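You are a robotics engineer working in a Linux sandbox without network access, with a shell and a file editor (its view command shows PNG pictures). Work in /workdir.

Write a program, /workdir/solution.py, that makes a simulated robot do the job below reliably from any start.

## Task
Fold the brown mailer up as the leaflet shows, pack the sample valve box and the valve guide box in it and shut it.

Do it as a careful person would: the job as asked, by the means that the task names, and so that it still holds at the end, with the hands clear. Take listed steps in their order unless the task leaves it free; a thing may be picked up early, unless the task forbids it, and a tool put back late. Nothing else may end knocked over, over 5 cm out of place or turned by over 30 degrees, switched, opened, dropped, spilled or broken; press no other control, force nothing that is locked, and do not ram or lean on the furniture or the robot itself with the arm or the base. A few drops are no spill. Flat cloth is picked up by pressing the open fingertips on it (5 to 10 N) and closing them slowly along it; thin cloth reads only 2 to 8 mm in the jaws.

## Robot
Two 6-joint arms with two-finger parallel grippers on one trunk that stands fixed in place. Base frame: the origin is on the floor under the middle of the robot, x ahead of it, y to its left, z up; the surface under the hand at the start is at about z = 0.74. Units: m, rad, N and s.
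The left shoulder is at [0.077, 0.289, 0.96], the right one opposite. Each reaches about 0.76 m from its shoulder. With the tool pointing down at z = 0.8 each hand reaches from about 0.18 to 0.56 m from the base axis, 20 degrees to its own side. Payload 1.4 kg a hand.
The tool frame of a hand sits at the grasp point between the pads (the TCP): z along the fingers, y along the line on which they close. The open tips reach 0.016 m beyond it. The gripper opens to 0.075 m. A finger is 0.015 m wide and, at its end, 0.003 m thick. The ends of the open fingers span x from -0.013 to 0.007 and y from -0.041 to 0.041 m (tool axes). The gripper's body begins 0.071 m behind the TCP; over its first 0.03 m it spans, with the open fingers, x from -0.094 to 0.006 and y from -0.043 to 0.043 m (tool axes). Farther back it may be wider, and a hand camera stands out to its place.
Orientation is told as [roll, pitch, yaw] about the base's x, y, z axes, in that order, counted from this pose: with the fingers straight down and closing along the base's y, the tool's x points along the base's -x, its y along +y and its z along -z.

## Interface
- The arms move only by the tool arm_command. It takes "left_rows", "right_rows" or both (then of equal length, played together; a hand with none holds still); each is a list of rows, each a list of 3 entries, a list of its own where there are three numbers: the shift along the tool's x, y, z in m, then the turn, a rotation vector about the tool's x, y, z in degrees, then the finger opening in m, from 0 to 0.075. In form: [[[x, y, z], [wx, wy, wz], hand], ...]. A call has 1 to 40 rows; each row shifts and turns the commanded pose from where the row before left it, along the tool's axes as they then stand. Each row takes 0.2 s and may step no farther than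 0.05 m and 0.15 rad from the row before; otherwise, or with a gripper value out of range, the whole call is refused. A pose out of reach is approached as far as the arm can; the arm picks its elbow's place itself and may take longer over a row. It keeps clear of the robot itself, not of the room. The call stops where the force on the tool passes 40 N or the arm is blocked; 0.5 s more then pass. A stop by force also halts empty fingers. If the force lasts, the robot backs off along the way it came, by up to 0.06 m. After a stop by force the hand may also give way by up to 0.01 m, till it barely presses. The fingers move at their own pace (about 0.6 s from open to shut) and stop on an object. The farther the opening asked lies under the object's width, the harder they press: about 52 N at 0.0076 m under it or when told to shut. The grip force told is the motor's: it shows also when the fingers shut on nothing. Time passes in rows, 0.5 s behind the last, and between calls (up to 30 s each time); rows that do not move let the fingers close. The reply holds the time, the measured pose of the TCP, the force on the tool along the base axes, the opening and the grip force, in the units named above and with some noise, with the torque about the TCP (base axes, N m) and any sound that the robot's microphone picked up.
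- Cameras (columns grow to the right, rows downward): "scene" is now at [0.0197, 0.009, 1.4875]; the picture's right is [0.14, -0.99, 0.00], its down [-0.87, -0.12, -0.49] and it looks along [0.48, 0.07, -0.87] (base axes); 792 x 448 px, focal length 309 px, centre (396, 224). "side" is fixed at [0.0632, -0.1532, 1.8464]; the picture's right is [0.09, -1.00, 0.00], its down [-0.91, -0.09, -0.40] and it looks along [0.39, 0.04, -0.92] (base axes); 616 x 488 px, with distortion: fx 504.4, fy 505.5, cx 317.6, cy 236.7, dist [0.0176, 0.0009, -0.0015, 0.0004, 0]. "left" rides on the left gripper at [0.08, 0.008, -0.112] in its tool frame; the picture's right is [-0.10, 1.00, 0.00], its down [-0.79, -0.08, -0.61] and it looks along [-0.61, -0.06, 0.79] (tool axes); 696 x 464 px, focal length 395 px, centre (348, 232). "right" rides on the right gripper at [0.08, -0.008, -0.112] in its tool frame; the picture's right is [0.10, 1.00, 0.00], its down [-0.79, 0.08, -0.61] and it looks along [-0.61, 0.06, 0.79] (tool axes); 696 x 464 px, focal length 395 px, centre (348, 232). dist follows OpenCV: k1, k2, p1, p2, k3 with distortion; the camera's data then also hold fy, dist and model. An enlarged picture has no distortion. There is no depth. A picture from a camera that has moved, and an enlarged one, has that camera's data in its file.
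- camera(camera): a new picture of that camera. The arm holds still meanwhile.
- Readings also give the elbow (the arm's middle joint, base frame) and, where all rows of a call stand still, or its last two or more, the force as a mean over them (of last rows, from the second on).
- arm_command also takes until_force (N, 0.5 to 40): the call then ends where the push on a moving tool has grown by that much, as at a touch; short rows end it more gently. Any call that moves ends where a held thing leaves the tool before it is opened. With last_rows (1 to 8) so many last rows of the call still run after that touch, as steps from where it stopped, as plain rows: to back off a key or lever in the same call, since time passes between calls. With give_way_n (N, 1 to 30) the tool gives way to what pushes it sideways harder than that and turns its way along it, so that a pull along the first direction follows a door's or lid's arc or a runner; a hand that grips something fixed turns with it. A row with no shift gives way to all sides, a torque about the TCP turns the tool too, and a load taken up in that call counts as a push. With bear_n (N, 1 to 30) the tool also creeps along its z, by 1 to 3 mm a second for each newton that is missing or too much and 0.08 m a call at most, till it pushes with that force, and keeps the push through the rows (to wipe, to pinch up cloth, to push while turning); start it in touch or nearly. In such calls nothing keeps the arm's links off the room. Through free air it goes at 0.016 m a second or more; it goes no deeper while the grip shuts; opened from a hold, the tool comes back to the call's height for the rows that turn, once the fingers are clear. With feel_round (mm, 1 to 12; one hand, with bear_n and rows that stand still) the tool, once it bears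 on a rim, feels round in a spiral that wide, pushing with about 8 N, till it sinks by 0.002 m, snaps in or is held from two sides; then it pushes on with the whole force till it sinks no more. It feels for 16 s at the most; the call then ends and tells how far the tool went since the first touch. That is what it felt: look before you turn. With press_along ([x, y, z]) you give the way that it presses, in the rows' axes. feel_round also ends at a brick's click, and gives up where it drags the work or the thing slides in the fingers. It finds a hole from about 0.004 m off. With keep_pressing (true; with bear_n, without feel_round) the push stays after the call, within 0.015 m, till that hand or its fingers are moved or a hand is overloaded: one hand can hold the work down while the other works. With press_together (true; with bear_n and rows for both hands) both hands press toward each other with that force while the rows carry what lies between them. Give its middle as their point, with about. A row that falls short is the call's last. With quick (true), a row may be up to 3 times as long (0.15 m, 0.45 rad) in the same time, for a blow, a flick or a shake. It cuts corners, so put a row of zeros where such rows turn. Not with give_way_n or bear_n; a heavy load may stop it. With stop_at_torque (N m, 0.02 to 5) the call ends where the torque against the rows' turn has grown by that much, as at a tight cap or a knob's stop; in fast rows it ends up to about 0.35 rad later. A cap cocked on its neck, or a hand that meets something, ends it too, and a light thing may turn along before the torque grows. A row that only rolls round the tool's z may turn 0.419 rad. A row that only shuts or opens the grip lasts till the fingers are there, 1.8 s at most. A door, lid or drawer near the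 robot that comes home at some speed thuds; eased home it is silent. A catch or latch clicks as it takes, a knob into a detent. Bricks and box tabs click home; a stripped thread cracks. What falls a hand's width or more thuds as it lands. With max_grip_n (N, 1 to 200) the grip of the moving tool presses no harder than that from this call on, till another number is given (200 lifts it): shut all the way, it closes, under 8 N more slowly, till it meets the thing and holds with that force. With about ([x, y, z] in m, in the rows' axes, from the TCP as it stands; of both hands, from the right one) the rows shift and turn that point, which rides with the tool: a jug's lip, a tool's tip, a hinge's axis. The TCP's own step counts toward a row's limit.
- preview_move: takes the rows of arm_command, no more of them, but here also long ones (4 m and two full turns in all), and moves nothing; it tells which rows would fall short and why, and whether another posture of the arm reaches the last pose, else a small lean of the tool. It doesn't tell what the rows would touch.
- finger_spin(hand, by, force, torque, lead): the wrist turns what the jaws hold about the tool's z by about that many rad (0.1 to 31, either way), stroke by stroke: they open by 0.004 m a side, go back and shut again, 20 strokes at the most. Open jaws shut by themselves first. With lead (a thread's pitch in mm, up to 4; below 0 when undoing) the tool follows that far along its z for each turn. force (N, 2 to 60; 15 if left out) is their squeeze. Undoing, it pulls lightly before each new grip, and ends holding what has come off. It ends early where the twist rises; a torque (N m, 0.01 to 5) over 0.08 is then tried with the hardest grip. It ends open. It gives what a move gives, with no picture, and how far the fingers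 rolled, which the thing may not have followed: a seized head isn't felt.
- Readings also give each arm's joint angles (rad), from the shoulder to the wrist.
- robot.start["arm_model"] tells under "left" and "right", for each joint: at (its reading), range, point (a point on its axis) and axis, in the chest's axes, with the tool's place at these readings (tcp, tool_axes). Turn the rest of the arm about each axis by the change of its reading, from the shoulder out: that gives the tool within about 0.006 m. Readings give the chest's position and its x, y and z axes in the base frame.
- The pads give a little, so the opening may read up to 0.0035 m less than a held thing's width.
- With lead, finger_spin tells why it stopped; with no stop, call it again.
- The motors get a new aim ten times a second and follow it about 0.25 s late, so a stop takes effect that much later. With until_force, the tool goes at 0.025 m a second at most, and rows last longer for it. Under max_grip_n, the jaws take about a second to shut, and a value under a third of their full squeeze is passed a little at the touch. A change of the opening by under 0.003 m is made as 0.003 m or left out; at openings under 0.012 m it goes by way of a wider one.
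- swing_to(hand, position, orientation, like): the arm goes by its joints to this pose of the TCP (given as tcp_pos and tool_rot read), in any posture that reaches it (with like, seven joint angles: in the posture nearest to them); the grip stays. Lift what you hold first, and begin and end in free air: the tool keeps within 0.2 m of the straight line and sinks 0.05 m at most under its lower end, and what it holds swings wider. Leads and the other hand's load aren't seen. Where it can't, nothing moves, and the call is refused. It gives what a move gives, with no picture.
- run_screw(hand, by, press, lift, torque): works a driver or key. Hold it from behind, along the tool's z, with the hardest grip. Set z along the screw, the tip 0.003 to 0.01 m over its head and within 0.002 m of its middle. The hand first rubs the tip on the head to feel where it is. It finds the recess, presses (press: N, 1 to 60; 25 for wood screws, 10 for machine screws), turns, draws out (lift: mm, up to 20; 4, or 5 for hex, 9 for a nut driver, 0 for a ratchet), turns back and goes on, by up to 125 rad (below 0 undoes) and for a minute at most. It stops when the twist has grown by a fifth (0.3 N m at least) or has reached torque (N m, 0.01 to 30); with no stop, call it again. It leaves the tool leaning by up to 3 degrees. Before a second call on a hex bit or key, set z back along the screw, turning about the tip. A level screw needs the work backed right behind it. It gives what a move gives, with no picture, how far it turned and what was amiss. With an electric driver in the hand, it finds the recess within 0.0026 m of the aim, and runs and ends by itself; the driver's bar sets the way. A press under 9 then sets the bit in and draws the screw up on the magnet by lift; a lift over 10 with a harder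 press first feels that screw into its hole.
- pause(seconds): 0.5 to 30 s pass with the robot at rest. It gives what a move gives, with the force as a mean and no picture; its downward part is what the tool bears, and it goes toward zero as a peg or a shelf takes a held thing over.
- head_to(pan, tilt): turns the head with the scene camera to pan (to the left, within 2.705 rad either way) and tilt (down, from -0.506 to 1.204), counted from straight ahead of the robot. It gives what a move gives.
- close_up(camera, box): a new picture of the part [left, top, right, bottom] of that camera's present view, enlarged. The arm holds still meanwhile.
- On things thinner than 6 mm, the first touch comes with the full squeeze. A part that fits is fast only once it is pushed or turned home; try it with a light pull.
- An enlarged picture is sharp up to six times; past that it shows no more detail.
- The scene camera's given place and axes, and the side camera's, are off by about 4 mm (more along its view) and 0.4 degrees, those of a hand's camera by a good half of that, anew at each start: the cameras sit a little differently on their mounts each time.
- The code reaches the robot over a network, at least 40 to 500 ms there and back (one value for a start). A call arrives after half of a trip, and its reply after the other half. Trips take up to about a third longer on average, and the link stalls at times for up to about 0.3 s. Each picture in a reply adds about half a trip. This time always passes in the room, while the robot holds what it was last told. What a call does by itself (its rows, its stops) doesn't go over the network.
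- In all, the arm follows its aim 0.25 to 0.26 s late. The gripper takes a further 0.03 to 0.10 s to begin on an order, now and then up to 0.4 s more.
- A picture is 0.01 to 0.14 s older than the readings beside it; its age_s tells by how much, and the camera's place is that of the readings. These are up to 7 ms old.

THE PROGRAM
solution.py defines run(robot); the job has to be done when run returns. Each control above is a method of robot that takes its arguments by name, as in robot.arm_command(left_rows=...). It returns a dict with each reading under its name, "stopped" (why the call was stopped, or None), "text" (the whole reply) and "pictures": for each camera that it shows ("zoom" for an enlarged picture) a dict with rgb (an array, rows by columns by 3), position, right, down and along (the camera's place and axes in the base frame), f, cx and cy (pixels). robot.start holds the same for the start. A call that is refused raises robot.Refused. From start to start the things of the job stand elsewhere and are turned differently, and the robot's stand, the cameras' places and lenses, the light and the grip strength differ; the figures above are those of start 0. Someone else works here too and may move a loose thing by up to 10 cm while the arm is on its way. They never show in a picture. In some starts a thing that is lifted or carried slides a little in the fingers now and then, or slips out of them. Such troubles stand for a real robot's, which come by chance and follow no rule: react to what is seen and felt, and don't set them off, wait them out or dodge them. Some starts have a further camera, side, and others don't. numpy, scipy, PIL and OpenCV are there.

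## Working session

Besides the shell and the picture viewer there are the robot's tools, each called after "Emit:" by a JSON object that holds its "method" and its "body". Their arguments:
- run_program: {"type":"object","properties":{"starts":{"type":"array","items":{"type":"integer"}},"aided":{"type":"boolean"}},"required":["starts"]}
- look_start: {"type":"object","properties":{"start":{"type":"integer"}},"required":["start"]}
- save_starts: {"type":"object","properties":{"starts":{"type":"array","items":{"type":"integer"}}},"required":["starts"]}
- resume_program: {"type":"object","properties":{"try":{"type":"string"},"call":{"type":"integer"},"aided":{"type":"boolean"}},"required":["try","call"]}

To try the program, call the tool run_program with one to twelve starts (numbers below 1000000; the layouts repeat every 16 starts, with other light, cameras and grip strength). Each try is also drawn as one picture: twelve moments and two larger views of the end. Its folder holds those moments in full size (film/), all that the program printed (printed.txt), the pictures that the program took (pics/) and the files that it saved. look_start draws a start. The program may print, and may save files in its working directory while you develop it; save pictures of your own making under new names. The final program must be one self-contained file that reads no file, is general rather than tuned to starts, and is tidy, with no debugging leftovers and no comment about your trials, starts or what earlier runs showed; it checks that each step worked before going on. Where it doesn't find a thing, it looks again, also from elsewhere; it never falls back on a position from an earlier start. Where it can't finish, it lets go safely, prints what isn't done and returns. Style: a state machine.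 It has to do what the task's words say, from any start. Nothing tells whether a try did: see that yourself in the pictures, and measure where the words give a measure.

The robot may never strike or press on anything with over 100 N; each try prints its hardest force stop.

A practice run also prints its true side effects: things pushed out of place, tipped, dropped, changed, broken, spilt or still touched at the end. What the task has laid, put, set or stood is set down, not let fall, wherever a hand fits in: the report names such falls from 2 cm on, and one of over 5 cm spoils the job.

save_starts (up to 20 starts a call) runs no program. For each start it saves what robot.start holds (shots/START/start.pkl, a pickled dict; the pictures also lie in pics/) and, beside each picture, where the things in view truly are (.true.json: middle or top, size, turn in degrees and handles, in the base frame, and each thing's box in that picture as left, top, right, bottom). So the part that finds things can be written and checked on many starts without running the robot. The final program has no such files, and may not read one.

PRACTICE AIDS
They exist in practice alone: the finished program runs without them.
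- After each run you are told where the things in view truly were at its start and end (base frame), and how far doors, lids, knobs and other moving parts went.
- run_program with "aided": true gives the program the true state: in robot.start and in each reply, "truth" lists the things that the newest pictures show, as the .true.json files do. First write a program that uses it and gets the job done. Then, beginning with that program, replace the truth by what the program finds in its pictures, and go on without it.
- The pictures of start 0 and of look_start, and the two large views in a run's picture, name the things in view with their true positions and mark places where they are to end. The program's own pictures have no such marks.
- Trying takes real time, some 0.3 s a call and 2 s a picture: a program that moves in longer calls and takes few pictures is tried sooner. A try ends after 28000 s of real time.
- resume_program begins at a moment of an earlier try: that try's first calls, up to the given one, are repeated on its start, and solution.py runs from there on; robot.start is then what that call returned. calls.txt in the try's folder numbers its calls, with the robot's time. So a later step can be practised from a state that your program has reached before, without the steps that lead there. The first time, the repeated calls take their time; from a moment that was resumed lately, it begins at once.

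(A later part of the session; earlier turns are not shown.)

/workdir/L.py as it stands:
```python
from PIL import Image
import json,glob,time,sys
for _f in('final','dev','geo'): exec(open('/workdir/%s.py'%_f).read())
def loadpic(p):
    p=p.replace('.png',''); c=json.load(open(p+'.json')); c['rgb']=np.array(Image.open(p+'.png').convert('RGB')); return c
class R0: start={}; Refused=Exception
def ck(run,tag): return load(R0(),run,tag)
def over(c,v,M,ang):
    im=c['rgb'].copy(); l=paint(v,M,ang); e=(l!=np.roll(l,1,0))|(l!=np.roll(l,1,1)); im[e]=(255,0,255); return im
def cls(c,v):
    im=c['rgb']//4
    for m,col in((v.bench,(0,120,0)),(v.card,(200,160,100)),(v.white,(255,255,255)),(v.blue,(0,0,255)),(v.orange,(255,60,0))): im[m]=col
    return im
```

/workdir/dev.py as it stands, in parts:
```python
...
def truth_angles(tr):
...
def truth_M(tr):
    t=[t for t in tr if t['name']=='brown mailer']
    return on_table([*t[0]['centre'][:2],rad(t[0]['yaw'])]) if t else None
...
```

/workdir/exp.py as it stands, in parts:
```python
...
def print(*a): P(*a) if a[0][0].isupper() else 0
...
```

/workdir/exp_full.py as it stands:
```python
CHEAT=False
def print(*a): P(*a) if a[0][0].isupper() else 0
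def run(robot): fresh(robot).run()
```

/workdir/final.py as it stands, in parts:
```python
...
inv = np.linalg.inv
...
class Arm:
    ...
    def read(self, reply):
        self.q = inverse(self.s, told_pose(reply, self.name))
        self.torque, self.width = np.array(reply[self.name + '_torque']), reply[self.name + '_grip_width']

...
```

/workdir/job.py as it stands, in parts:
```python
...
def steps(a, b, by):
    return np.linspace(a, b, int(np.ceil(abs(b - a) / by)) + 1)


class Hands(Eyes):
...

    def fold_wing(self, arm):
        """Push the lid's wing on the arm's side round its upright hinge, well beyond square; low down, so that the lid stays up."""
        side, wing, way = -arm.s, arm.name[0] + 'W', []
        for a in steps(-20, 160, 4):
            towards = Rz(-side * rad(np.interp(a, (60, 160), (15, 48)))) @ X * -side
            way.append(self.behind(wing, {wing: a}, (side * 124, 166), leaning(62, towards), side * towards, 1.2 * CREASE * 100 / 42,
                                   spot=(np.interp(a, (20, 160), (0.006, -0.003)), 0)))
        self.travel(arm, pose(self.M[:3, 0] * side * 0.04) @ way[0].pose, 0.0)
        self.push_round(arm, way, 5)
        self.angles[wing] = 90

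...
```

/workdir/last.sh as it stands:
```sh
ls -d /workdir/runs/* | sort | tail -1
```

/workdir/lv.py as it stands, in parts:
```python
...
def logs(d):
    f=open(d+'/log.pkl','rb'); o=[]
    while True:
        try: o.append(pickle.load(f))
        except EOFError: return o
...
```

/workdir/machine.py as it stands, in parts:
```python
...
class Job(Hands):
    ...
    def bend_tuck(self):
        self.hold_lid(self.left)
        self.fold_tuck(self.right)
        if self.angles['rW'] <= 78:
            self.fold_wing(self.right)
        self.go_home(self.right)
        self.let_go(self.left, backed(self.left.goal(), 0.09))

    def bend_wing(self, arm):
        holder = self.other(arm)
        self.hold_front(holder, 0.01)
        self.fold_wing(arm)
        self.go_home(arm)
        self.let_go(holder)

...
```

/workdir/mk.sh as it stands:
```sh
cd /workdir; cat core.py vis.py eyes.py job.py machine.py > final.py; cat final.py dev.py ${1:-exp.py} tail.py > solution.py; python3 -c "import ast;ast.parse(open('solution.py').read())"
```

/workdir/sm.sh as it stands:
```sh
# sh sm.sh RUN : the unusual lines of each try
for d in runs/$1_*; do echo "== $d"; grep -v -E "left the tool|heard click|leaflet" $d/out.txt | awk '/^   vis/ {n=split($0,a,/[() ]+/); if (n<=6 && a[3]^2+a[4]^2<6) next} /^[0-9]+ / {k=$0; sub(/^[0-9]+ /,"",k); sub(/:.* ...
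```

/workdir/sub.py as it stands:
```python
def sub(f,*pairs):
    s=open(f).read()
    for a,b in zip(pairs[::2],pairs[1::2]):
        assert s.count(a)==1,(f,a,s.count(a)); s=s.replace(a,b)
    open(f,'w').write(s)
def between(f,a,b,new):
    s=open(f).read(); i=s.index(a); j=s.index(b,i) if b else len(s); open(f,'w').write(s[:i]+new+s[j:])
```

```bash
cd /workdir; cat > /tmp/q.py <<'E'
exec(open('/workdir/L.py').read()); exec(open('/workdir/lv.py').read().split("if __name__")[0])
for d in sorted(glob.glob('/workdir/runs/05[89]_*')):
    o=[]; M0=None
    for e in logs(d):
        if e['tag']=='shut' and len(o)<14:
            a=truth_angles(e['truth']); Mt=truth_M(e['truth']); M0=Mt if M0 is None else M0; T,w,G,F,ff=e['hands']['left']; er=inv(e['M'])[:3,:3]@(T-G)[:3,3]*1e3
            o.append('%.0f/%.0f(%.0f,%.0f)'%(a['L'],a['T'],er[1],(inv(M0)@Mt)[1,3]*1e3))
    if o: print(d[-10:],' '.join(o[1:12]))
E
python3 /tmp/q.py
```

```text
058_start3 3/106(-3,-0) 8/120(-6,-0) 14/123(2,-0) 24/123(5,-0) 36/123(4,-0) 49/120(-2,-0) 57/120(-2,-0) 59/119(-4,1) 67/116(-4,1) 66/104(-1,1) 65/105(3,-1)
058_start5 -1/86(-4,0) -1/83(-1,0) 5/106(-6,0) 11/116(-11,0) 17/116(-3,0) 26/116(-0,0) 33/116(7,0) 45/113(-6,0) 56/110(-7,0) 56/110(-7,1) 63/113(-7,1)
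058_start7 -1/84(-0,0) 3/105(-2,0) 6/123(-5,0) 13/123(2,0) 24/124(4,0) 37/123(2,0) 48/121(-1,0) 55/123(0,-1) 58/123(-3,-1) 66/119(-3,-1) 66/108(-0,0)
058_start9 -1/79(1,0) -0/82(0,0) 2/88(-4,0) 5/106(-4,0) 7/119(-6,0) 14/124(1,0) 24/124(4,0) 38/122(1,0) 50/120(-1,0) 50/121(-2,0) 60/118(-4,0)
059_start0 3/105(-3,0) 7/116(-8,0) 20/111(-8,2) 29/116(-3,2) 43/115(-4,2) 58/107(-9,5) 64/107(-8,5) 64/112(-3,5) 64/105(2,6) 62/105(7,5) 64/105(12,4)
059_start1 -0/84(-2,0) -0/84(-2,0) -0/83(0,0) 4/104(-2,0) 7/116(-9,0) 16/116(-7,0) 27/116(-4,0) 44/116(-8,0) 47/116(-4,0) 52/108(-5,6) 54/108(-4,9)
059_start2 1/84(1,1) 6/103(-3,1) 7/116(-9,1) 15/116(-3,1) 26/116(-2,1) 43/115(-6,1) 54/113(-8,1) 63/116(-8,1) 62/114(-6,5) 70/109(-5,5) 69/104(-3,5)
059_start4 4/108(-3,0) 8/116(-9,0) 19/120(-5,1) 27/125(2,1) 40/125(1,1) 50/124(-1,1) 59/122(-3,1) 65/120(-2,1) 66/110(1,2) 64/105(5,1) 68/104(10,1)
059_start6 1/86(-3,0) 1/84(1,0) 5/106(-2,0) 6/123(-7,0) 14/125(0,0) 24/126(3,0) 38/126(1,0) 51/124(-3,0) 60/122(-5,0) 65/121(-3,0) 67/111(-0,0)
059_start8 0/83(-4,0) 0/84(-3,0) -0/85(-0,0) 4/103(-4,0) 8/115(-9,0) 17/115(-4,0) 17/115(-4,0) 26/115(-1,0) 45/115(-6,0) 55/114(-7,0) 63/112(-8,0)
```

```bash
cd /workdir; cat > /tmp/e.py <<'E'
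exec(open('/workdir/sub.py').read())
sub('job.py',"def fold_wing(self, arm):","def fold_wing(self, arm, most):","for a in steps(-20, 160, 4):","for a in steps(-20, most, 4):")
sub('machine.py',"self.fold_wing(self.right)","self.fold_wing(self.right, 151)","self.fold_wing(arm)","self.fold_wing(arm, 160)")
E
python3 /tmp/e.py; sh mk.sh exp_full.py; for s in 10 11 12 13 14 15; do python3 fake.py $s | grep -i -E "broke|done|EXC|shut\." | cut -c1-150; done; cp final.py solution.py
```

```text
The mailer is folded, packed and shut.
The mailer is folded, packed and shut.
The mailer is folded, packed and shut.
The mailer is folded, packed and shut.
The mailer is folded, packed and shut.
The mailer is folded, packed and shut.
```

Emit:
{"method": "run_program", "body": {"starts": [202,203,204,205,206,207]}}

```text
start 202: the program ran to its end; ended at 1274 s after 545 calls; force stops 0; side effects: none; picture: runs/061_start202/film.png
truly, at the start (base frame, m): brown mailer middle [0.293, -0.166, 0.741], turned -81.0 degrees; sample valve box middle [0.432, 0.115, 0.757], turned 147.0 degrees; brown mailer inside top [0.297, -0.165, 0.743], turned -81.0 degrees; valve guide box middle [0.346, -0.527, 0.75], turned 93.0 degrees; brown mailer left wall top middle [0.269, -0.008, 0.741], turned to 0.0 degrees (shut 90.0, open 0.0); brown mailer left outer wall middle [0.274, -0.042, 0.741], turned to -0.0 degrees (shut 90.0, open 0.0); brown mailer left inner wall middle [0.263, 0.026, 0.741], turned to 0.0 degrees (shut 90.0, open 0.0); brown mailer left back ear middle [0.361, -0.039, 0.741], turned to 0.0 degrees (shut 90.0, open 0.0); brown mailer left front ear middle [0.19, -0.066, 0.741], turned to -0.0 degrees (shut 90.0, open 0.0); brown mailer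 right front ear middle [0.226, -0.293, 0.741], turned to -0.0 degrees (shut 90.0, open 0.0); brown mailer right outer wall middle [0.313, -0.289, 0.741], turned to -0.0 degrees (shut 90.0, open 0.0); brown mailer back wall middle [0.381, -0.152, 0.741], turned to -0.0 degrees (shut 90.0, open 0.0); brown mailer right wall top middle [0.318, -0.324, 0.741], turned to 0.0 degrees (shut 90.0, open 0.0); brown mailer left lid wing middle [0.45, -0.035, 0.741], turned to 0.0 degrees (shut 90.0, open 0.0); brown mailer front wall middle [0.207, -0.18, 0.741], turned to 0.0 degrees (shut 90.0, open 0.0); brown mailer right inner wall middle [0.324, -0.358, 0.741], turned to 0.0 degrees (shut 90.0, open 0.0)
truly, at the end (base frame, m): brown mailer middle [0.358, 0.019, 0.741], turned -91.0 degrees; sample valve box middle [0.338, 0.014, 0.76], turned 88.0 degrees; valve guide box middle [0.386, -0.004, 0.753], turned -93.0 degrees; leaflet middle [0.611, -0.474, 0.873], turned -100.0 degrees; brown mailer left wall top middle [0.36, 0.11, 0.804], turned to 91.7 degrees (shut 90.0, open 0.0); brown mailer left front ear middle [0.328, 0.11, 0.772], turned to 89.5 degrees (shut 90.0, open 0.0)
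truly, parts that move: brown mailer left wall top turns from 90 (shut) to 0 (open) degrees: 0 at the start, 0 to 92 on the way, 91.7 at the end; brown mailer left outer wall turns from 90 (shut) to 0 (open) degrees: -0 at the start, -0 to 90.4 on the way, 89.6 at the end; brown mailer left inner wall turns from 90 (shut) to 0 (open) degrees: 0 at the start, 0 to 105.1 on the way, 87.7 at the end; brown mailer left back ear turns from 90 (shut) to 0 (open) degrees: 0 at the start, -21.8 to 152.4 on the way, 89.5 at the end; brown mailer left front ear turns from 90 (shut) to 0 (open) degrees: -0 at the start, -24.3 to 151.6 on the way, 89.5 at the end; brown mailer right front ear turns from 90 (shut) to 0 (open) degrees: -0 at the start, -24.3 to 156.5 on the way, 89.5 at the end; brown mailer right outer wall turns from 90 (shut) to 0 (open) degrees: -0 at the start, -0 to 90.4 on the way, 89.6 at the end; brown mailer back wall turns from 90 (shut) to 0 (open) degrees: -0 at the start, -0 to 145.7 on the way, 91.2 at the end
find the mailer and the two boxes
get to know the left arm
get to know the right arm
put the sample valve box aside
put the valve guide box aside
  broke off: a move was cut short: stopped in row 3 (right hand): the held thing left the tool; the commanded pose is now the measured one
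put the valve guide box aside
  broke off: a move was cut short: stopped in row 3 (right hand): the held thing left the tool; the commanded pose is now the measured one
put the valve guide box aside
bring the mailer within reach
bring the mailer within reach
get to know the left arm well
get to know the right arm well
crease the front wall
raise the front wall
lift the edge of the tuck flap
raise the back wall
bring the mailer within reach
fold in the right ears
fold in the left ears
roll the right side wall home
roll the left side wall home
pack the valve guide box
pack the sample valve box
fold the tuck flap
fold the left wing of the lid
shut the lid
The mailer is folded, packed and shut.

start 203: the program ran to its end; ended at 1359 s after 604 calls; force stops 0; side effects: none; picture: runs/061_start203/film.png
truly, at the start (base frame, m): brown mailer middle [0.387, 0.043, 0.741], turned -86.0 degrees; sample valve box middle [0.586, 0.235, 0.757], turned 29.0 degrees; brown mailer inside top [0.391, 0.043, 0.743], turned -86.0 degrees; valve guide box middle [0.466, -0.313, 0.75], turned 67.0 degrees; brown mailer right front ear middle [0.309, -0.078, 0.741], turned to -0.0 degrees (shut 90.0, open 0.0); brown mailer right wall top middle [0.399, -0.117, 0.741], turned to 0.0 degrees (shut 90.0, open 0.0); brown mailer right outer wall middle [0.396, -0.082, 0.741], turned to -0.0 degrees (shut 90.0, open 0.0); brown mailer right inner wall middle [0.401, -0.151, 0.741], turned to 0.0 degrees (shut 90.0, open 0.0); brown mailer front wall middle [0.3, 0.036, 0.741], turned to 0.0 degrees (shut 90.0, open 0.0); brown mailer right back ear middle [0.482, -0.066, 0.741], turned to 0.0 degrees (shut 90.0, open 0.0); brown mailer back wall middle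 [0.475, 0.049, 0.741], turned to -0.0 degrees (shut 90.0, open 0.0); brown mailer right lid wing middle [0.569, -0.05, 0.741], turned to 0.0 degrees (shut 90.0, open 0.0); brown mailer left front ear middle [0.293, 0.151, 0.741], turned to -0.0 degrees (shut 90.0, open 0.0); brown mailer left outer wall middle [0.379, 0.167, 0.741], turned to -0.0 degrees (shut 90.0, open 0.0); brown mailer lid middle [0.561, 0.055, 0.741], turned to -0.0 degrees (shut 90.0, open 0.0); brown mailer left inner wall middle [0.374, 0.236, 0.741], turned to 0.0 degrees (shut 90.0, open 0.0)
truly, at the end (base frame, m): brown mailer middle [0.369, 0.009, 0.741], turned -92.0 degrees; sample valve box middle [0.348, 0.008, 0.76], turned -92.0 degrees; brown mailer inside top [0.373, 0.009, 0.743], turned -92.0 degrees; valve guide box middle [0.396, -0.012, 0.753], turned 88.0 degrees; brown mailer left wall top middle [0.372, 0.099, 0.805], turned to 89.1 degrees (shut 90.0, open 0.0)
truly, parts that move: brown mailer right front ear turns from 90 (shut) to 0 (open) degrees: -0 at the start, -12.1 to 144.3 on the way, 89.5 at the end; brown mailer right wall top turns from 90 (shut) to 0 (open) degrees: 0 at the start, -0.2 to 89.8 on the way, 89 at the end; brown mailer right outer wall turns from 90 (shut) to 0 (open) degrees: -0 at the start, -0 to 90.4 on the way, 89.6 at the end; brown mailer right inner wall turns from 90 (shut) to 0 (open) degrees: 0 at the start, 0 to 109.6 on the way, 90.3 at the end; brown mailer front wall turns from 90 (shut) to 0 (open) degrees: 0 at the start, 0 to 140.7 on the way, 90.9 at the end; brown mailer right back ear turns from 90 (shut) to 0 (open) degrees: 0 at the start, -16.9 to 151.3 on the way, 89.5 at the end; brown mailer back wall turns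 from 90 (shut) to 0 (open) degrees: -0 at the start, -0 to 143.8 on the way, 91.2 at the end; brown mailer right lid wing turns from 90 (shut) to 0 (open) degrees: 0 at the start, -1.2 to 148.7 on the way, 88.6 at the end
find the mailer and the two boxes
get to know the left arm
get to know the right arm
put the sample valve box aside
put the valve guide box aside
bring the mailer within reach
bring the mailer within reach
get to know the left arm well
get to know the right arm well
crease the front wall
raise the front wall
lift the edge of the tuck flap
raise the back wall
bring the mailer within reach
fold in the right ears
fold in the left ears
roll the right side wall home
roll the left side wall home
pack the valve guide box
  broke off: a move was cut short: stopped in row 10 (right hand): the held thing left the tool; the commanded pose is now the measured one
pack the valve guide box
bring the mailer within reach
pack the valve guide box
pack the sample valve box
fold the tuck flap
fold the left wing of the lid
shut the lid
shut the lid
shut the lid
Not done: shut the lid

start 204: the program ran to its end; ended at 1356 s after 596 calls; force stops 0; side effects: none; picture: runs/061_start204/film.png
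truly, at the start (base frame, m): brown mailer middle [0.342, 0.071, 0.741], turned -81.0 degrees; sample valve box middle [0.601, 0.302, 0.757], turned 163.0 degrees; brown mailer inside top [0.346, 0.071, 0.743], turned -81.0 degrees; valve guide box middle [0.408, -0.299, 0.75], turned -175.0 degrees; brown mailer right wall top middle [0.367, -0.087, 0.741], turned to 0.0 degrees (shut 90.0, open 0.0); brown mailer right outer wall middle [0.361, -0.053, 0.741], turned to -0.0 degrees (shut 90.0, open 0.0); brown mailer right inner wall middle [0.372, -0.121, 0.741], turned to 0.0 degrees (shut 90.0, open 0.0); brown mailer right front ear middle [0.274, -0.056, 0.741], turned to -0.0 degrees (shut 90.0, open 0.0); brown mailer right back ear middle [0.445, -0.029, 0.741], turned to 0.0 degrees (shut 90.0, open 0.0); brown mailer front wall middle [0.255, 0.057, 0.741], turned to 0.0 degrees (shut 90.0, open 0.0); brown mailer back wall middle [0.429, 0.084, 0.741], turned to -0.0 degrees (shut 90.0, open 0.0); brown mailer right lid wing middle [0.531, -0.006, 0.741], turned to 0.0 degrees (shut 90.0, open 0.0); brown mailer lid middle [0.514, 0.098, 0.741], turned to -0.0 degrees (shut 90.0, open 0.0); brown mailer left front ear middle [0.238, 0.171, 0.741], turned to -0.0 degrees (shut 90.0, open 0.0); brown mailer left outer wall middle [0.322, 0.194, 0.741], turned to -0.0 degrees (shut 90.0, open 0.0); brown mailer left inner wall middle [0.311, 0.262, 0.741], turned to 0.0 degrees (shut 90.0, open 0.0)
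truly, at the end (base frame, m): brown mailer middle [0.379, 0.02, 0.741], turned -91.0 degrees; sample valve box middle [0.358, 0.015, 0.76], turned 89.0 degrees; brown mailer inside top [0.383, 0.02, 0.743], turned -91.0 degrees; valve guide box middle [0.406, -0.009, 0.753], turned -93.0 degrees; brown mailer left wall top middle [0.38, 0.11, 0.804], turned to 90.7 degrees (shut 90.0, open 0.0); brown mailer left lid wing middle [0.377, 0.101, 0.816], turned to 91.2 degrees (shut 90.0, open 0.0)
truly, parts that move: brown mailer right wall top turns from 90 (shut) to 0 (open) degrees: 0 at the start, -0.3 to 90.5 on the way, 89.4 at the end; brown mailer right outer wall turns from 90 (shut) to 0 (open) degrees: -0 at the start, -0 to 90.4 on the way, 89.6 at the end; brown mailer right inner wall turns from 90 (shut) to 0 (open) degrees: 0 at the start, 0 to 105.3 on the way, 89.9 at the end; brown mailer right front ear turns from 90 (shut) to 0 (open) degrees: -0 at the start, -15 to 149.2 on the way, 89.5 at the end; brown mailer right back ear turns from 90 (shut) to 0 (open) degrees: 0 at the start, -18.2 to 150.8 on the way, 89.5 at the end; brown mailer front wall turns from 90 (shut) to 0 (open) degrees: 0 at the start, 0 to 142.1 on the way, 90.9 at the end; brown mailer back wall turns from 90 (shut) to 0 (open) degrees: -0 at the start, -0 to 144.3 on the way, 91.2 at the end; brown mailer right lid wing turns from 90 (shut) to 0 (open) degrees: 0 at the start, 0 to 145.4 on the way, 88.2 at the end
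find the mailer and the two boxes
get to know the left arm
get to know the right arm
put the sample valve box aside
  broke off: a move was cut short: stopped in row 21 (left hand): the held thing left the tool; the commanded pose is now the measured one
put the sample valve box aside
put the valve guide box aside
bring the mailer within reach
bring the mailer within reach
bring the mailer within reach
get to know the left arm well
get to know the right arm well
crease the front wall
crease the front wall
raise the front wall
lift the edge of the tuck flap
raise the back wall
bring the mailer within reach
fold in the right ears
fold in the left ears
roll the right side wall home
roll the left side wall home
pack the valve guide box
pack the sample valve box
fold the tuck flap
fold the left wing of the lid
shut the lid
shut the lid
shut the lid
Not done: shut the lid

start 205: the program ran to its end; ended at 817 s after 371 calls; force stops 0; side effects: sample box front is still touched; sample box left roll is still touched; picture: runs/061_start205/film.png
truly, at the start (base frame, m): brown mailer middle [0.356, -0.043, 0.741], turned -91.0 degrees; sample valve box middle [0.353, 0.221, 0.757], turned -167.0 degrees; brown mailer inside top [0.36, -0.043, 0.743], turned -91.0 degrees; valve guide box middle [0.416, -0.375, 0.75], turned 103.0 degrees; brown mailer left outer wall middle [0.357, 0.082, 0.741], turned to -0.0 degrees (shut 90.0, open 0.0); brown mailer left wall top middle [0.357, 0.117, 0.741], turned to 0.0 degrees (shut 90.0, open 0.0); brown mailer left front ear middle [0.27, 0.073, 0.741], turned to -0.0 degrees (shut 90.0, open 0.0); brown mailer left inner wall middle [0.358, 0.151, 0.741], turned to 0.0 degrees (shut 90.0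, open 0.0); brown mailer left back ear middle [0.444, 0.071, 0.741], turned to 0.0 degrees (shut 90.0, open 0.0); brown mailer front wall middle [0.268, -0.042, 0.741], turned to 0.0 degrees (shut 90.0, open 0.0); brown mailer back wall middle [0.444, -0.044, 0.741], turned to -0.0 degrees (shut 90.0, open 0.0); brown mailer left lid wing middle [0.532, 0.061, 0.741], turned to 0.0 degrees (shut 90.0, open 0.0); brown mailer lid middle [0.53, -0.045, 0.741], turned to -0.0 degrees (shut 90.0, open 0.0); brown mailer right front ear middle [0.268, -0.157, 0.741], turned to -0.0 degrees (shut 90.0, open 0.0); brown mailer right outer wall middle [0.354, -0.168, 0.741], turned to -0.0 degrees (shut 90.0, open 0.0); brown mailer right back ear middle [0.441, -0.159, 0.741], turned to 0.0 degrees (shut 90.0, open 0.0)
truly, at the end (base frame, m): brown mailer middle [0.369, 0.017, 0.742], turned -91.0 degrees; sample valve box middle [0.296, 0.472, 0.757], turned -89.0 degrees; brown mailer inside top [0.373, 0.017, 0.743], turned -91.0 degrees; valve guide box middle [0.391, -0.462, 0.75], turned 90.0 degrees; brown mailer left inner wall middle [0.371, 0.104, 0.773], turned to 88.9 degrees (shut 90.0, open 0.0); brown mailer left outer wall middle [0.371, 0.111, 0.773], turned to 89.5 degrees (shut 90.0, open 0.0); brown mailer left back ear middle [0.403, 0.107, 0.772], turned to 89.5 degrees (shut 90.0, open 0.0); brown mailer left wall top middle [0.371, 0.108, 0.805], turned to 90.5 degrees (shut 90.0, open 0.0); brown mailer left front ear middle [0.339, 0.108, 0.772], turned to 89.5 degrees (shut 90.0, open 0.0); brown mailer front wall middle [0.312, 0.019, 0.773], turned to 88.9 degrees (shut 90.0, open 0.0); brown mailer right front ear middle [0.335, -0.072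, 0.772], turned to 89.5 degrees (shut 90.0, open 0.0); brown mailer right wall top middle [0.367, -0.073, 0.804], turned to 90.7 degrees (shut 90.0, open 0.0); brown mailer right inner wall middle [0.367, -0.069, 0.773], turned to 88.7 degrees (shut 90.0, open 0.0); brown mailer right outer wall middle [0.367, -0.076, 0.773], turned to 89.6 degrees (shut 90.0, open 0.0); brown mailer back wall middle [0.426, 0.016, 0.773], turned to 89.3 degrees (shut 90.0, open 0.0); brown mailer right back ear middle [0.399, -0.073, 0.772], turned to 89.5 degrees (shut 90.0, open 0.0)
truly, parts that move: brown mailer left outer wall turns from 90 (shut) to 0 (open) degrees: -0 at the start, -0 to 90.4 on the way, 89.5 at the end; brown mailer left wall top turns from 90 (shut) to 0 (open) degrees: 0 at the start, 0 to 90.5 on the way, 90.5 at the end; brown mailer left front ear turns from 90 (shut) to 0 (open) degrees: -0 at the start, -26.3 to 151.5 on the way, 89.5 at the end; brown mailer left inner wall turns from 90 (shut) to 0 (open) degrees: 0 at the start, 0 to 101.9 on the way, 88.9 at the end; brown mailer left back ear turns from 90 (shut) to 0 (open) degrees: 0 at the start, -18 to 147.5 on the way, 89.5 at the end; brown mailer front wall turns from 90 (shut) to 0 (open) degrees: 0 at the start, 0 to 145.9 on the way, 88.9 at the end; brown mailer back wall turns from 90 (shut) to 0 (open) degrees: -0 at the start, -0 to 144.2 on the way, 89.3 at the end; brown mailer left lid wing turns from 90 (shut) to 0 (open) degrees: 0 at the start, 0 to 0 on the way, 0 at the end
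find the mailer and the two boxes
get to know the left arm
get to know the right arm
put the sample valve box aside
put the valve guide box aside
bring the mailer within reach
bring the mailer within reach
get to know the left arm well
get to know the right arm well
crease the front wall
raise the front wall
lift the edge of the tuck flap
raise the back wall
bring the mailer within reach
fold in the right ears
fold in the left ears
roll the right side wall home
roll the left side wall home
  broke off: a move was cut short: row 3 (row 3: the arm would meet the robot's body; short by 0.004 m and 0.017 rad)
  broke off: a move was cut short: row 1 (row 1: the arm would meet the robot's body; short by 0.013 m and 0.0 rad)
  broke off: a move was cut short: row 1 (row 1: the arm would meet the robot's body; short by 0.029 m and 0.017 rad)
  broke off: a move was cut short: row 1 (row 1: the arm would meet the robot's body; short by 0.029 m and 0.017 rad)
Not done: roll the left side wall home; pack the valve guide box; pack the sample valve box; fold the tuck flap; fold the right wing of the lid; fold the left wing of the lid; shut the lid

start 206: the program ran to its end; ended at 997 s after 442 calls; force stops 0; side effects: none; picture: runs/061_start206/film.png
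truly, at the start (base frame, m): brown mailer middle [0.502, -0.074, 0.741], turned 41.0 degrees; sample valve box middle [0.352, 0.293, 0.757], turned -154.0 degrees; brown mailer inside top [0.5, -0.071, 0.743], turned 41.0 degrees; valve guide box middle [0.436, -0.313, 0.75], turned -121.0 degrees; brown mailer left inner wall middle [0.356, -0.201, 0.741], turned to 0.0 degrees (shut 90.0, open 0.0); brown mailer left wall top middle [0.382, -0.179, 0.741], turned to 0.0 degrees (shut 90.0, open 0.0); brown mailer left outer wall middle [0.408, -0.156, 0.741], turned to -0.0 degrees (shut 90.0, open 0.0); brown mailer left lid wing middle [0.308, -0.011, 0.741], turned to 0.0 degrees (shut 90.0, open 0.0); brown mailer tuck flap middle [0.334, 0.12, 0.741], turned to -0.0 degrees (shut 90.0, open 0.0); brown mailer left back ear middle [0.359, -0.084, 0.741], turned to 0.0 degrees (shut 90.0, open 0.0); brown mailer lid middle [0.388, 0.058, 0.741], turned to -0.0 degrees (shut 90.0, open 0.0); brown mailer left front ear middle [0.472, -0.215, 0.741], turned to -0.0 degrees (shut 90.0, open 0.0); brown mailer back wall middle [0.445, -0.007, 0.741], turned to -0.0 degrees (shut 90.0, open 0.0); brown mailer right lid wing middle [0.468, 0.127, 0.741], turned to 0.0 degrees (shut 90.0, open 0.0); brown mailer front wall middle [0.56, -0.14, 0.741], turned to 0.0 degrees (shut 90.0, open 0.0); brown mailer right back ear middle [0.533, 0.067, 0.741], turned to 0.0 degrees (shut 90.0, open 0.0)
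truly, at the end (base frame, m): brown mailer middle [0.358, 0.055, 0.798], turned -105.0 degrees; sample valve box middle [0.306, 0.468, 0.757], turned -90.0 degrees; brown mailer inside top [0.36, 0.055, 0.794], turned -105.0 degrees; valve guide box middle [0.395, -0.469, 0.75], turned 90.0 degrees; leaflet middle [0.668, -0.444, 0.873], turned -102.0 degrees; brown mailer left front ear middle [0.411, 0.134, 0.83], turned to 89.5 degrees (shut 90.0, open 0.0); brown mailer left outer wall middle [0.413, 0.137, 0.798], turned to 89.6 degrees (shut 90.0, open 0.0); brown mailer left inner wall middle [0.412, 0.13, 0.798], turned to 88.7 degrees (shut 90.0, open 0.0); brown mailer left back ear middle [0.411, 0.134, 0.767], turned to 89.5 degrees (shut 90.0, open 0.0); brown mailer left wall top middle [0.443, 0.126, 0.799], turned to 90.7 degrees (shut 90.0, open 0.0)
truly, parts that move: brown mailer left inner wall turns from 90 (shut) to 0 (open) degrees: 0 at the start, 0 to 105.4 on the way, 88.7 at the end; brown mailer left wall top turns from 90 (shut) to 0 (open) degrees: 0 at the start, 0 to 90.7 on the way, 90.7 at the end; brown mailer left outer wall turns from 90 (shut) to 0 (open) degrees: -0 at the start, -0 to 90.4 on the way, 89.6 at the end; brown mailer left lid wing turns from 90 (shut) to 0 (open) degrees: 0 at the start, 0 to 0 on the way, 0 at the end; brown mailer tuck flap turns from 90 (shut) to 0 (open) degrees: -0 at the start, -0.1 to 41.6 on the way, 18.6 at the end; brown mailer left back ear turns from 90 (shut) to 0 (open) degrees: 0 at the start, -19.3 to 147.4 on the way, 89.5 at the end; brown mailer lid turns from 90 (shut) to 0 (open) degrees: -0 at the start, -1.6 to 1.4 on the way, 0.4 at the end; brown mailer left front ear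 turns from 90 (shut) to 0 (open) degrees: -0 at the start, -19.6 to 150.3 on the way, 89.5 at the end
find the mailer and the two boxes
get to know the left arm
get to know the right arm
put the sample valve box aside
put the valve guide box aside
bring the mailer within reach
bring the mailer within reach
bring the mailer within reach
get to know the left arm well
get to know the right arm well
crease the front wall
raise the front wall
lift the edge of the tuck flap
raise the back wall
bring the mailer within reach
fold in the right ears
fold in the left ears
roll the right side wall home
roll the left side wall home
pack the valve guide box
  broke off: a move was cut short: stopped in row 11 (right hand): the held thing left the tool; the commanded pose is now the measured one
pack the valve guide box
  broke off: the shape of the mailer is not clear
  broke off: the shape of the mailer is not clear
Not done: pack the valve guide box; pack the sample valve box; fold the tuck flap; fold the right wing of the lid; fold the left wing of the lid; shut the lid

start 207: the program ran to its end; ended at 1202 s after 516 calls; force stops 0; side effects: none; picture: runs/061_start207/film.png
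truly, at the start (base frame, m): brown mailer middle [0.402, -0.087, 0.741], turned -9.0 degrees; sample valve box middle [0.408, 0.255, 0.757], turned -16.0 degrees; brown mailer inside top [0.402, -0.083, 0.743], turned -9.0 degrees; valve guide box middle [0.482, -0.282, 0.75], turned -44.0 degrees; brown mailer left back ear middle [0.303, 0.017, 0.741], turned to 0.0 degrees (shut 90.0, open 0.0); brown mailer left lid wing middle [0.327, 0.102, 0.741], turned to 0.0 degrees (shut 90.0, open 0.0); brown mailer left wall top middle [0.244, -0.061, 0.741], turned to -0.0 degrees (shut 90.0, open 0.0); brown mailer left inner wall middle [0.21, -0.055, 0.741], turned to -0.0 degrees (shut 90.0, open 0.0); brown mailer left outer wall middle [0.278, -0.067, 0.741], turned to -0.0 degrees (shut 90.0, open 0.0); brown mailer back wall middle [0.416, 0.0, 0.741], turned to -0.0 degrees (shut 90.0, open 0.0); brown mailer lid middle [0.431, 0.085, 0.741], turned to -0.0 degrees (shut 90.0, open 0.0); brown mailer tuck flap middle [0.444, 0.166, 0.741], turned to -0.0 degrees (shut 90.0, open 0.0); brown mailer left front ear middle [0.274, -0.154, 0.741], turned to -0.0 degrees (shut 90.0, open 0.0); brown mailer front wall middle [0.387, -0.174, 0.741], turned to 0.0 degrees (shut 90.0, open 0.0); brown mailer right lid wing middle [0.534, 0.068, 0.741], turned to 0.0 degrees (shut 90.0, open 0.0); brown mailer right back ear middle [0.529, -0.021, 0.741], turned to 0.0 degrees (shut 90.0, open 0.0)
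truly, at the end (base frame, m): brown mailer middle [0.359, 0.008, 0.741], turned -88.0 degrees; sample valve box middle [0.34, 0.008, 0.76], turned 93.0 degrees; brown mailer inside top [0.363, 0.008, 0.743], turned -88.0 degrees; valve guide box middle [0.389, -0.013, 0.753], turned 91.0 degrees; brown mailer left wall top middle [0.355, 0.098, 0.805], turned to 88.9 degrees (shut 90.0, open 0.0)
truly, parts that move: brown mailer left back ear turns from 90 (shut) to 0 (open) degrees: 0 at the start, -19.4 to 150.6 on the way, 89.5 at the end; brown mailer left lid wing turns from 90 (shut) to 0 (open) degrees: 0 at the start, 0 to 155.3 on the way, 92.7 at the end; brown mailer left wall top turns from 90 (shut) to 0 (open) degrees: -0 at the start, -0 to 89 on the way, 88.9 at the end; brown mailer left inner wall turns from 90 (shut) to 0 (open) degrees: -0 at the start, -0 to 109.6 on the way, 90.4 at the end; brown mailer left outer wall turns from 90 (shut) to 0 (open) degrees: -0 at the start, -0 to 90.4 on the way, 89.6 at the end; brown mailer back wall turns from 90 (shut) to 0 (open) degrees: -0 at the start, -0 to 144.8 on the way, 91.2 at the end; brown mailer lid turns from 90 (shut) to 0 (open) degrees: -0 at the start, -3.2 to 91.2 on the way, 91.2 at the end; brown mailer tuck flap turns from 90 (shut) to 0 (open) degrees: -0 at the start, -0 to 125.3 on the way, 88.4 at the end
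find the mailer and the two boxes
get to know the left arm
get to know the right arm
put the sample valve box aside
put the valve guide box aside
bring the mailer within reach
bring the mailer within reach
get to know the left arm well
get to know the right arm well
crease the front wall
raise the front wall
lift the edge of the tuck flap
raise the back wall
bring the mailer within reach
fold in the right ears
fold in the left ears
roll the right side wall home
roll the left side wall home
pack the valve guide box
pack the sample valve box
fold the tuck flap
fold the left wing of the lid
shut the lid
The mailer is folded, packed and shut.
```

```bash
cd /workdir; ls runs/061_start203; tail -42 runs/061_start205/calls.txt | cut -c1-220 | tail -16
```

```text
calls.txt
film
film.png
pics
printed.txt
solution.py
356 790.9 s arm_command
357 792.1 s arm_command
358 796.1 s arm_command
359 799.5 s arm_command
360 801.2 s arm_command
361 803.2 s arm_command
362 806.2 s arm_command
363 807.6 s arm_command
364 809.2 s arm_command
365 810.5 s arm_command
366 811.9 s arm_command
367 813.1 s arm_command
368 814.5 s arm_command
369 815.3 s arm_command
370 816.1 s arm_command
371 817.0 s arm_command
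```

View /workdir/runs/061_start206/film.png

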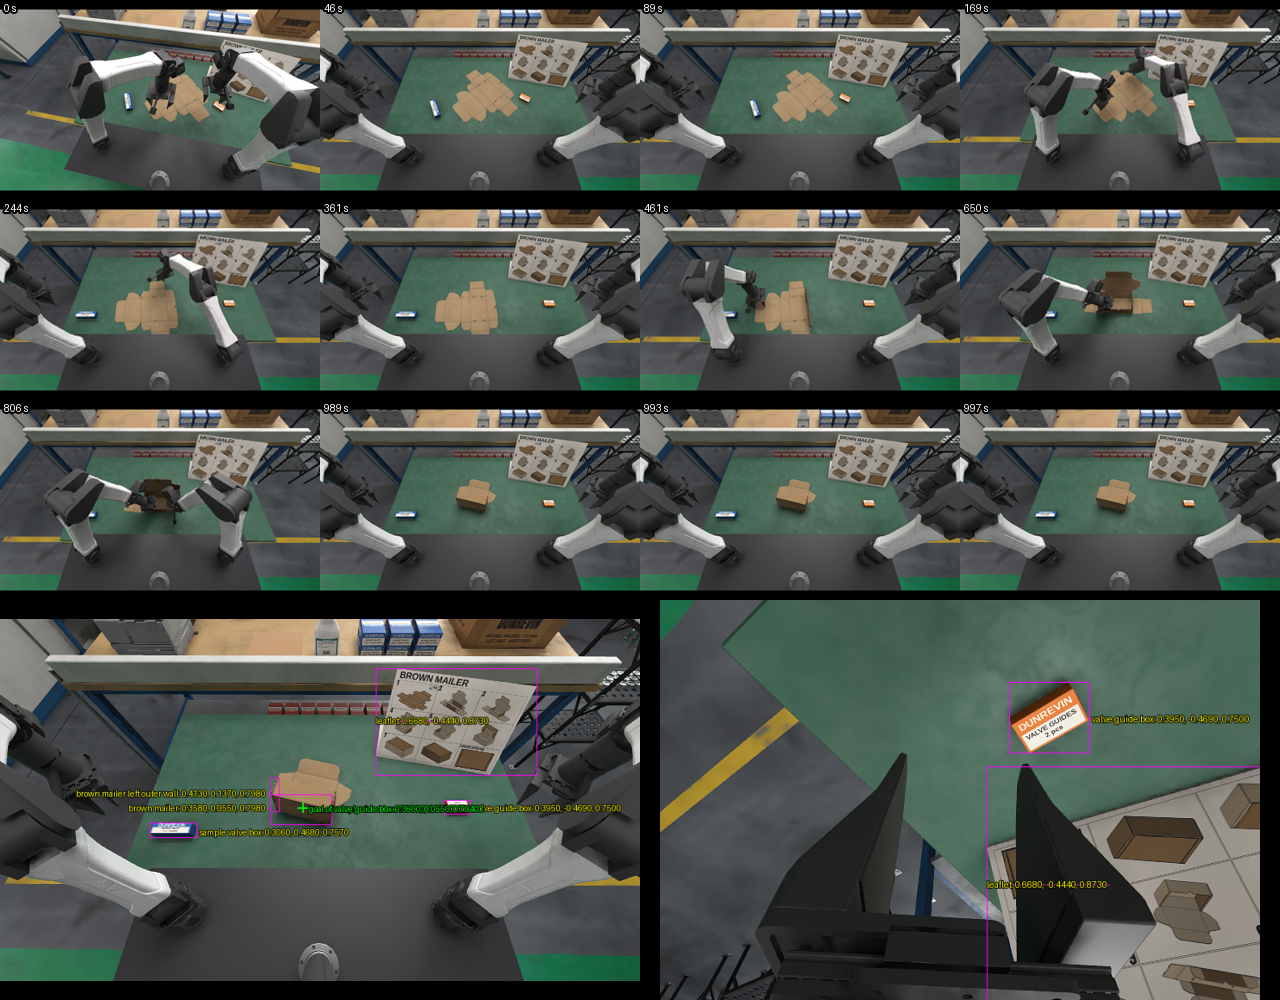

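```bash
cd /workdir; ls runs/061_start206/pics | grep png | tail -22 | tr '\n' ' '; sed -n 385,442p runs/061_start206/calls.txt | awk '{printf "%s:%s:%s ",$1,$2,substr($4,1,3)}'; ls runs/061_start206/film; cat mont.py
```

```text
437_scene.png 438_zoom.png 442_right.png 450_zoom.png 456_zoom.png 457_scene.png 458_zoom.png 459_scene.png 460_zoom.png 464_right.png 477_zoom.png 478_scene.png 479_zoom.png 480_scene.png 481_zoom.png 482_scene.png 483_zoom.png 484_scene.png 485_zoom.png 486_scene.png 487_zoom.png 488_scene.png 385:896.8:swi 386:898.9:arm 387:900.2:arm 388:907.4:arm 389:908.2:swi 390:908.5:clo 391:909.7:cam 392:910.0:clo 393:913.1:arm 394:914.4:arm 395:915.6:pau 396:915.8:cam 397:917.4:arm 398:918.2:arm 399:919.3:arm 400:920.2:arm 401:924.7:arm 402:926.0:arm 403:934.0:arm 404:934.1:clo 405:938.2:arm 406:940.0:arm 407:942.0:arm 408:948.2:arm 409:949.1:swi 410:949.3:clo 411:950.5:cam 412:950.8:clo 413:951.1:cam 414:951.4:clo 415:957.4:arm 416:958.6:arm 417:959.8:pau 418:960.0:cam 419:961.6:arm 420:966.1:arm 421:967.4:arm 422:975.6:arm 423:976.4:arm 424:977.6:arm 425:978.5:arm 426:979.4:arm 427:981.1:arm 428:982.6:arm 429:984.6:arm 430:987.6:arm 431:987.7:clo 432:989.0:cam 433:989.4:clo 434:990.4:cam 435:990.8:clo 436:991.9:cam 437:992.2:clo 438:993.4:cam 439:993.8:clo 440:994.8:cam 441:995.2:clo 442:996.3:cam 00_0s.png
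01_46s.png
02_89s.png
03_169s.png
04_244s.png
05_361s.png
06_461s.png
07_650s.png
08_806s.png
09_989s.png
10_993s.png
11_997s.png
import sys
from PIL import Image
out=sys.argv[1]; cols=int(sys.argv[2]); sc=float(sys.argv[3])
ims=[Image.open(f).convert('RGB') for f in sys.argv[4:]]
ims=[i.resize((int(i.width*sc),int(i.height*sc)),Image.LANCZOS) if sc!=1 else i for i in ims]
w=max(i.width for i in ims);h=max(i.height for i in ims)
W=Image.new('RGB',(w*cols,h*((len(ims)+cols-1)//cols)))
for k,i in enumerate(ims): W.paste(i,((k%cols)*w,(k//cols)*h))
W.save(out)
```

```bash
cd /workdir/runs/061_start206/pics; python3 /workdir/mont.py /tmp/a.png 4 0.5 442_right.png 450_zoom.png 456_zoom.png 457_scene.png 460_zoom.png 464_right.png 477_zoom.png 478_scene.png
```

```text
(no output)
```

View /tmp/a.png

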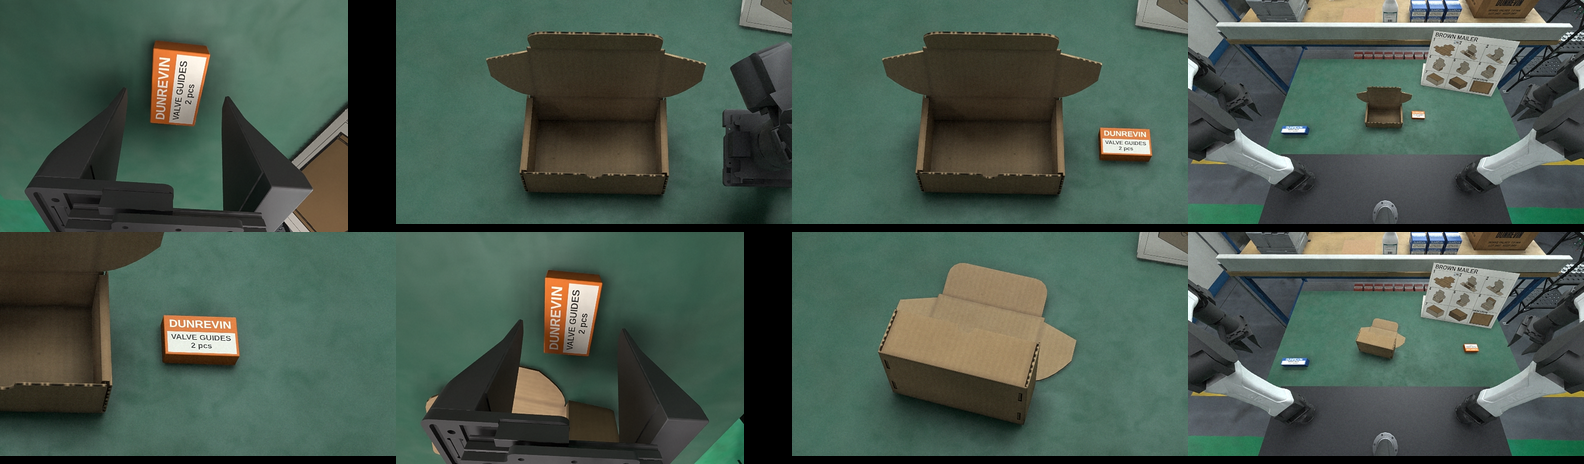

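```bash
cd /workdir/runs; sed -n 70,135p 061_start202/calls.txt | awk '{printf "%s:%s:%s ",$1,$2,substr($4,1,3)}'; echo; for s in 202 203 204; do ls 061_start$s/pics | grep -E "(left|right|scene).png" | sed 's/.png//' | awk -F_ '$1>55 && ($1<150 || $1>420)' | tr '\n' ' '; echo; done
```

```text
70:127.8:cam 71:128.3:clo 72:128.6:cam 73:129.0:clo 74:131.8:arm 75:133.1:arm 76:134.3:pau 77:134.5:cam 78:136.2:arm 79:140.7:arm 80:142.4:arm 81:144.4:arm 82:146.5:arm 83:149.0:arm 84:150.0:swi 85:150.2:cam 86:150.7:clo 87:151.0:cam 88:151.4:clo 89:154.2:arm 90:155.5:arm 91:156.7:pau 92:156.9:cam 93:158.6:arm 94:163.3:arm 95:166.3:arm 96:168.0:arm 97:170.1:arm 98:172.6:arm 99:173.6:swi 100:173.8:cam 101:174.3:clo 102:174.6:cam 103:175.0:clo 104:177.8:arm 105:179.1:arm 106:180.3:pau 107:180.5:cam 108:182.2:arm 109:186.7:arm 110:188.0:arm 111:189.3:arm 112:190.3:arm 113:191.4:arm 114:192.3:arm 115:193.3:arm 116:194.3:arm 117:196.0:arm 118:197.5:arm 119:199.7:arm 120:202.7:arm 121:202.9:cam 122:203.4:clo 123:212.8:arm 124:214.1:arm 125:215.1:swi 126:218.8:arm 127:219.9:arm 128:220.8:arm 129:221.8:arm 130:222.7:arm 131:224.5:arm 132:232.7:arm 133:234.4:arm 134:240.6:arm 135:246.7:arm 
057_scene 059_scene 061_scene 067_left 086_scene 088_scene 093_right 103_scene 105_scene 110_right 120_scene 122_scene 127_right 143_scene 450_scene 455_right 474_scene 477_scene 482_left 499_scene 596_left 
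057_scene 059_scene 061_scene 067_left 086_scene 088_scene 094_right 111_scene 125_scene 138_scene 142_left 146_left 149_left 424_right 439_scene 441_scene 446_right 473_scene 478_right 495_scene 498_scene 503_left 520_scene 615_left 636_left 657_left 
058_scene 060_scene 062_scene 068_left 081_scene 083_scene 088_left 104_scene 106_scene 112_right 129_scene 143_scene 462_scene 467_right 488_scene 491_scene 496_left 512_scene 610_left 629_left 650_left 
```

```bash
cd /workdir/runs; python3 /workdir/mont.py /tmp/a.png 4 0.55 061_start202/pics/{089_zoom,093_right,106_zoom,110_right,123_zoom,127_right}.png 061_start204/pics/{068_left,083_scene,088_left}.png 061_start203/pics/{441_scene,446_right,473_scene}.png
```

```text
(no output)
```

View /tmp/a.png

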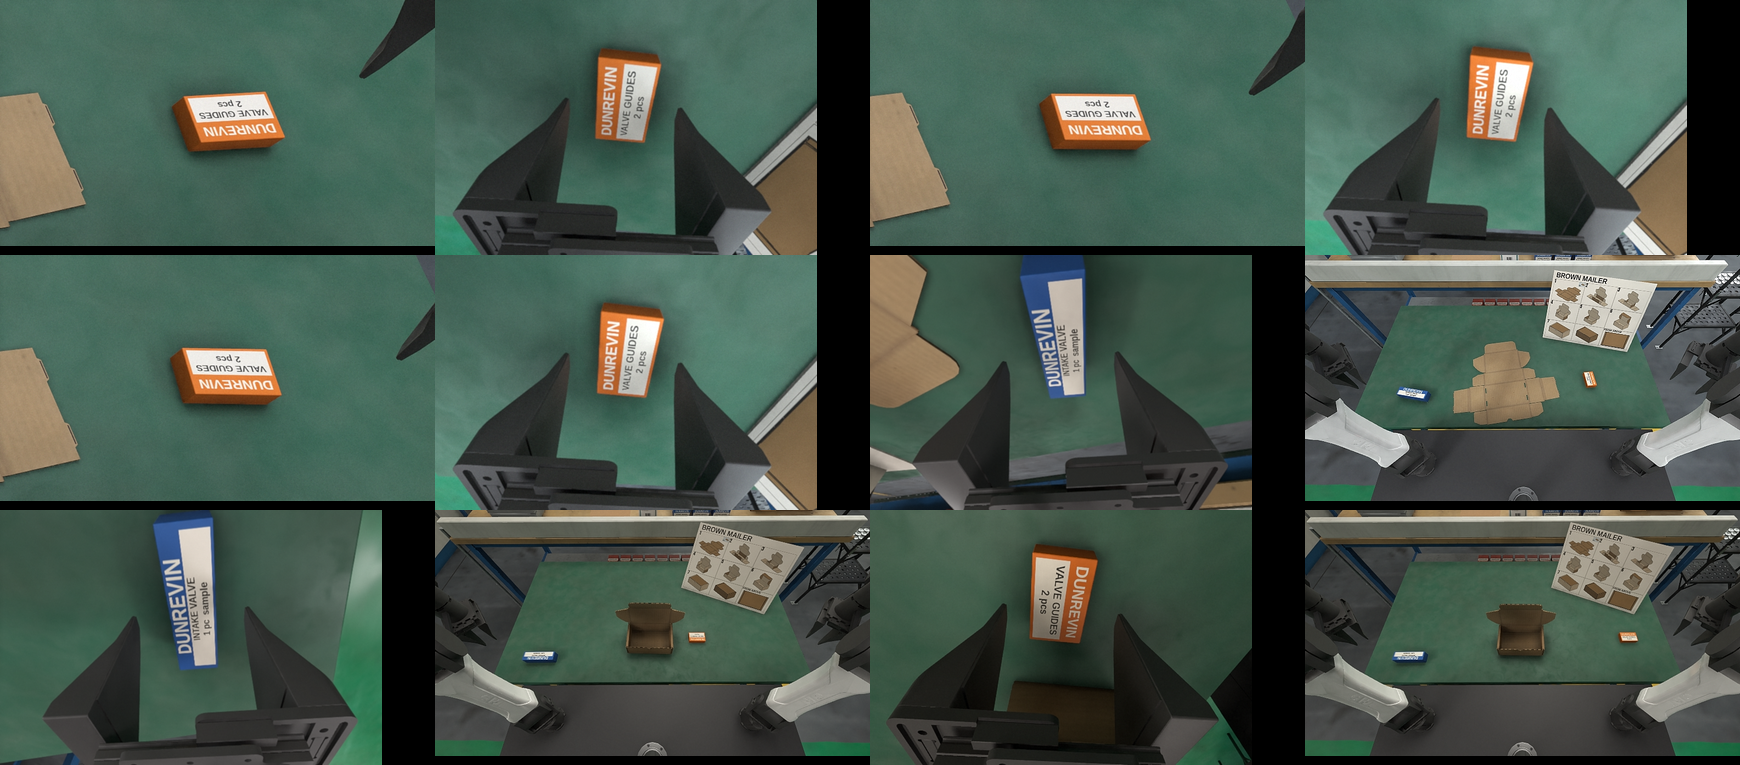

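```bash
cd /workdir/runs; ls 061_start203/pics/*zoom.png | tail -7 | tr '\n' ' '; ls 061_start204/pics/*zoom.png | tail -7| tr '\n' ' '; python3 /workdir/mont.py /tmp/a.png 4 0.6 $(ls 061_start203/pics/*zoom.png | tail -7 | sed -n '1p;3p') 061_start203/pics/{615,657}_left.png $(ls 061_start204/pics/*zoom.png | tail -7 | sed -n '1p;3p') 061_start204/pics/{610,650}_left.png
```

```text
061_start203/pics/590_zoom.png 061_start203/pics/592_zoom.png 061_start203/pics/612_zoom.png 061_start203/pics/618_zoom.png 061_start203/pics/632_zoom.png 061_start203/pics/639_zoom.png 061_start203/pics/654_zoom.png 061_start204/pics/582_zoom.png 061_start204/pics/584_zoom.png 061_start204/pics/607_zoom.png 061_start204/pics/613_zoom.png 061_start204/pics/626_zoom.png 061_start204/pics/632_zoom.png 061_start204/pics/646_zoom.png 
```

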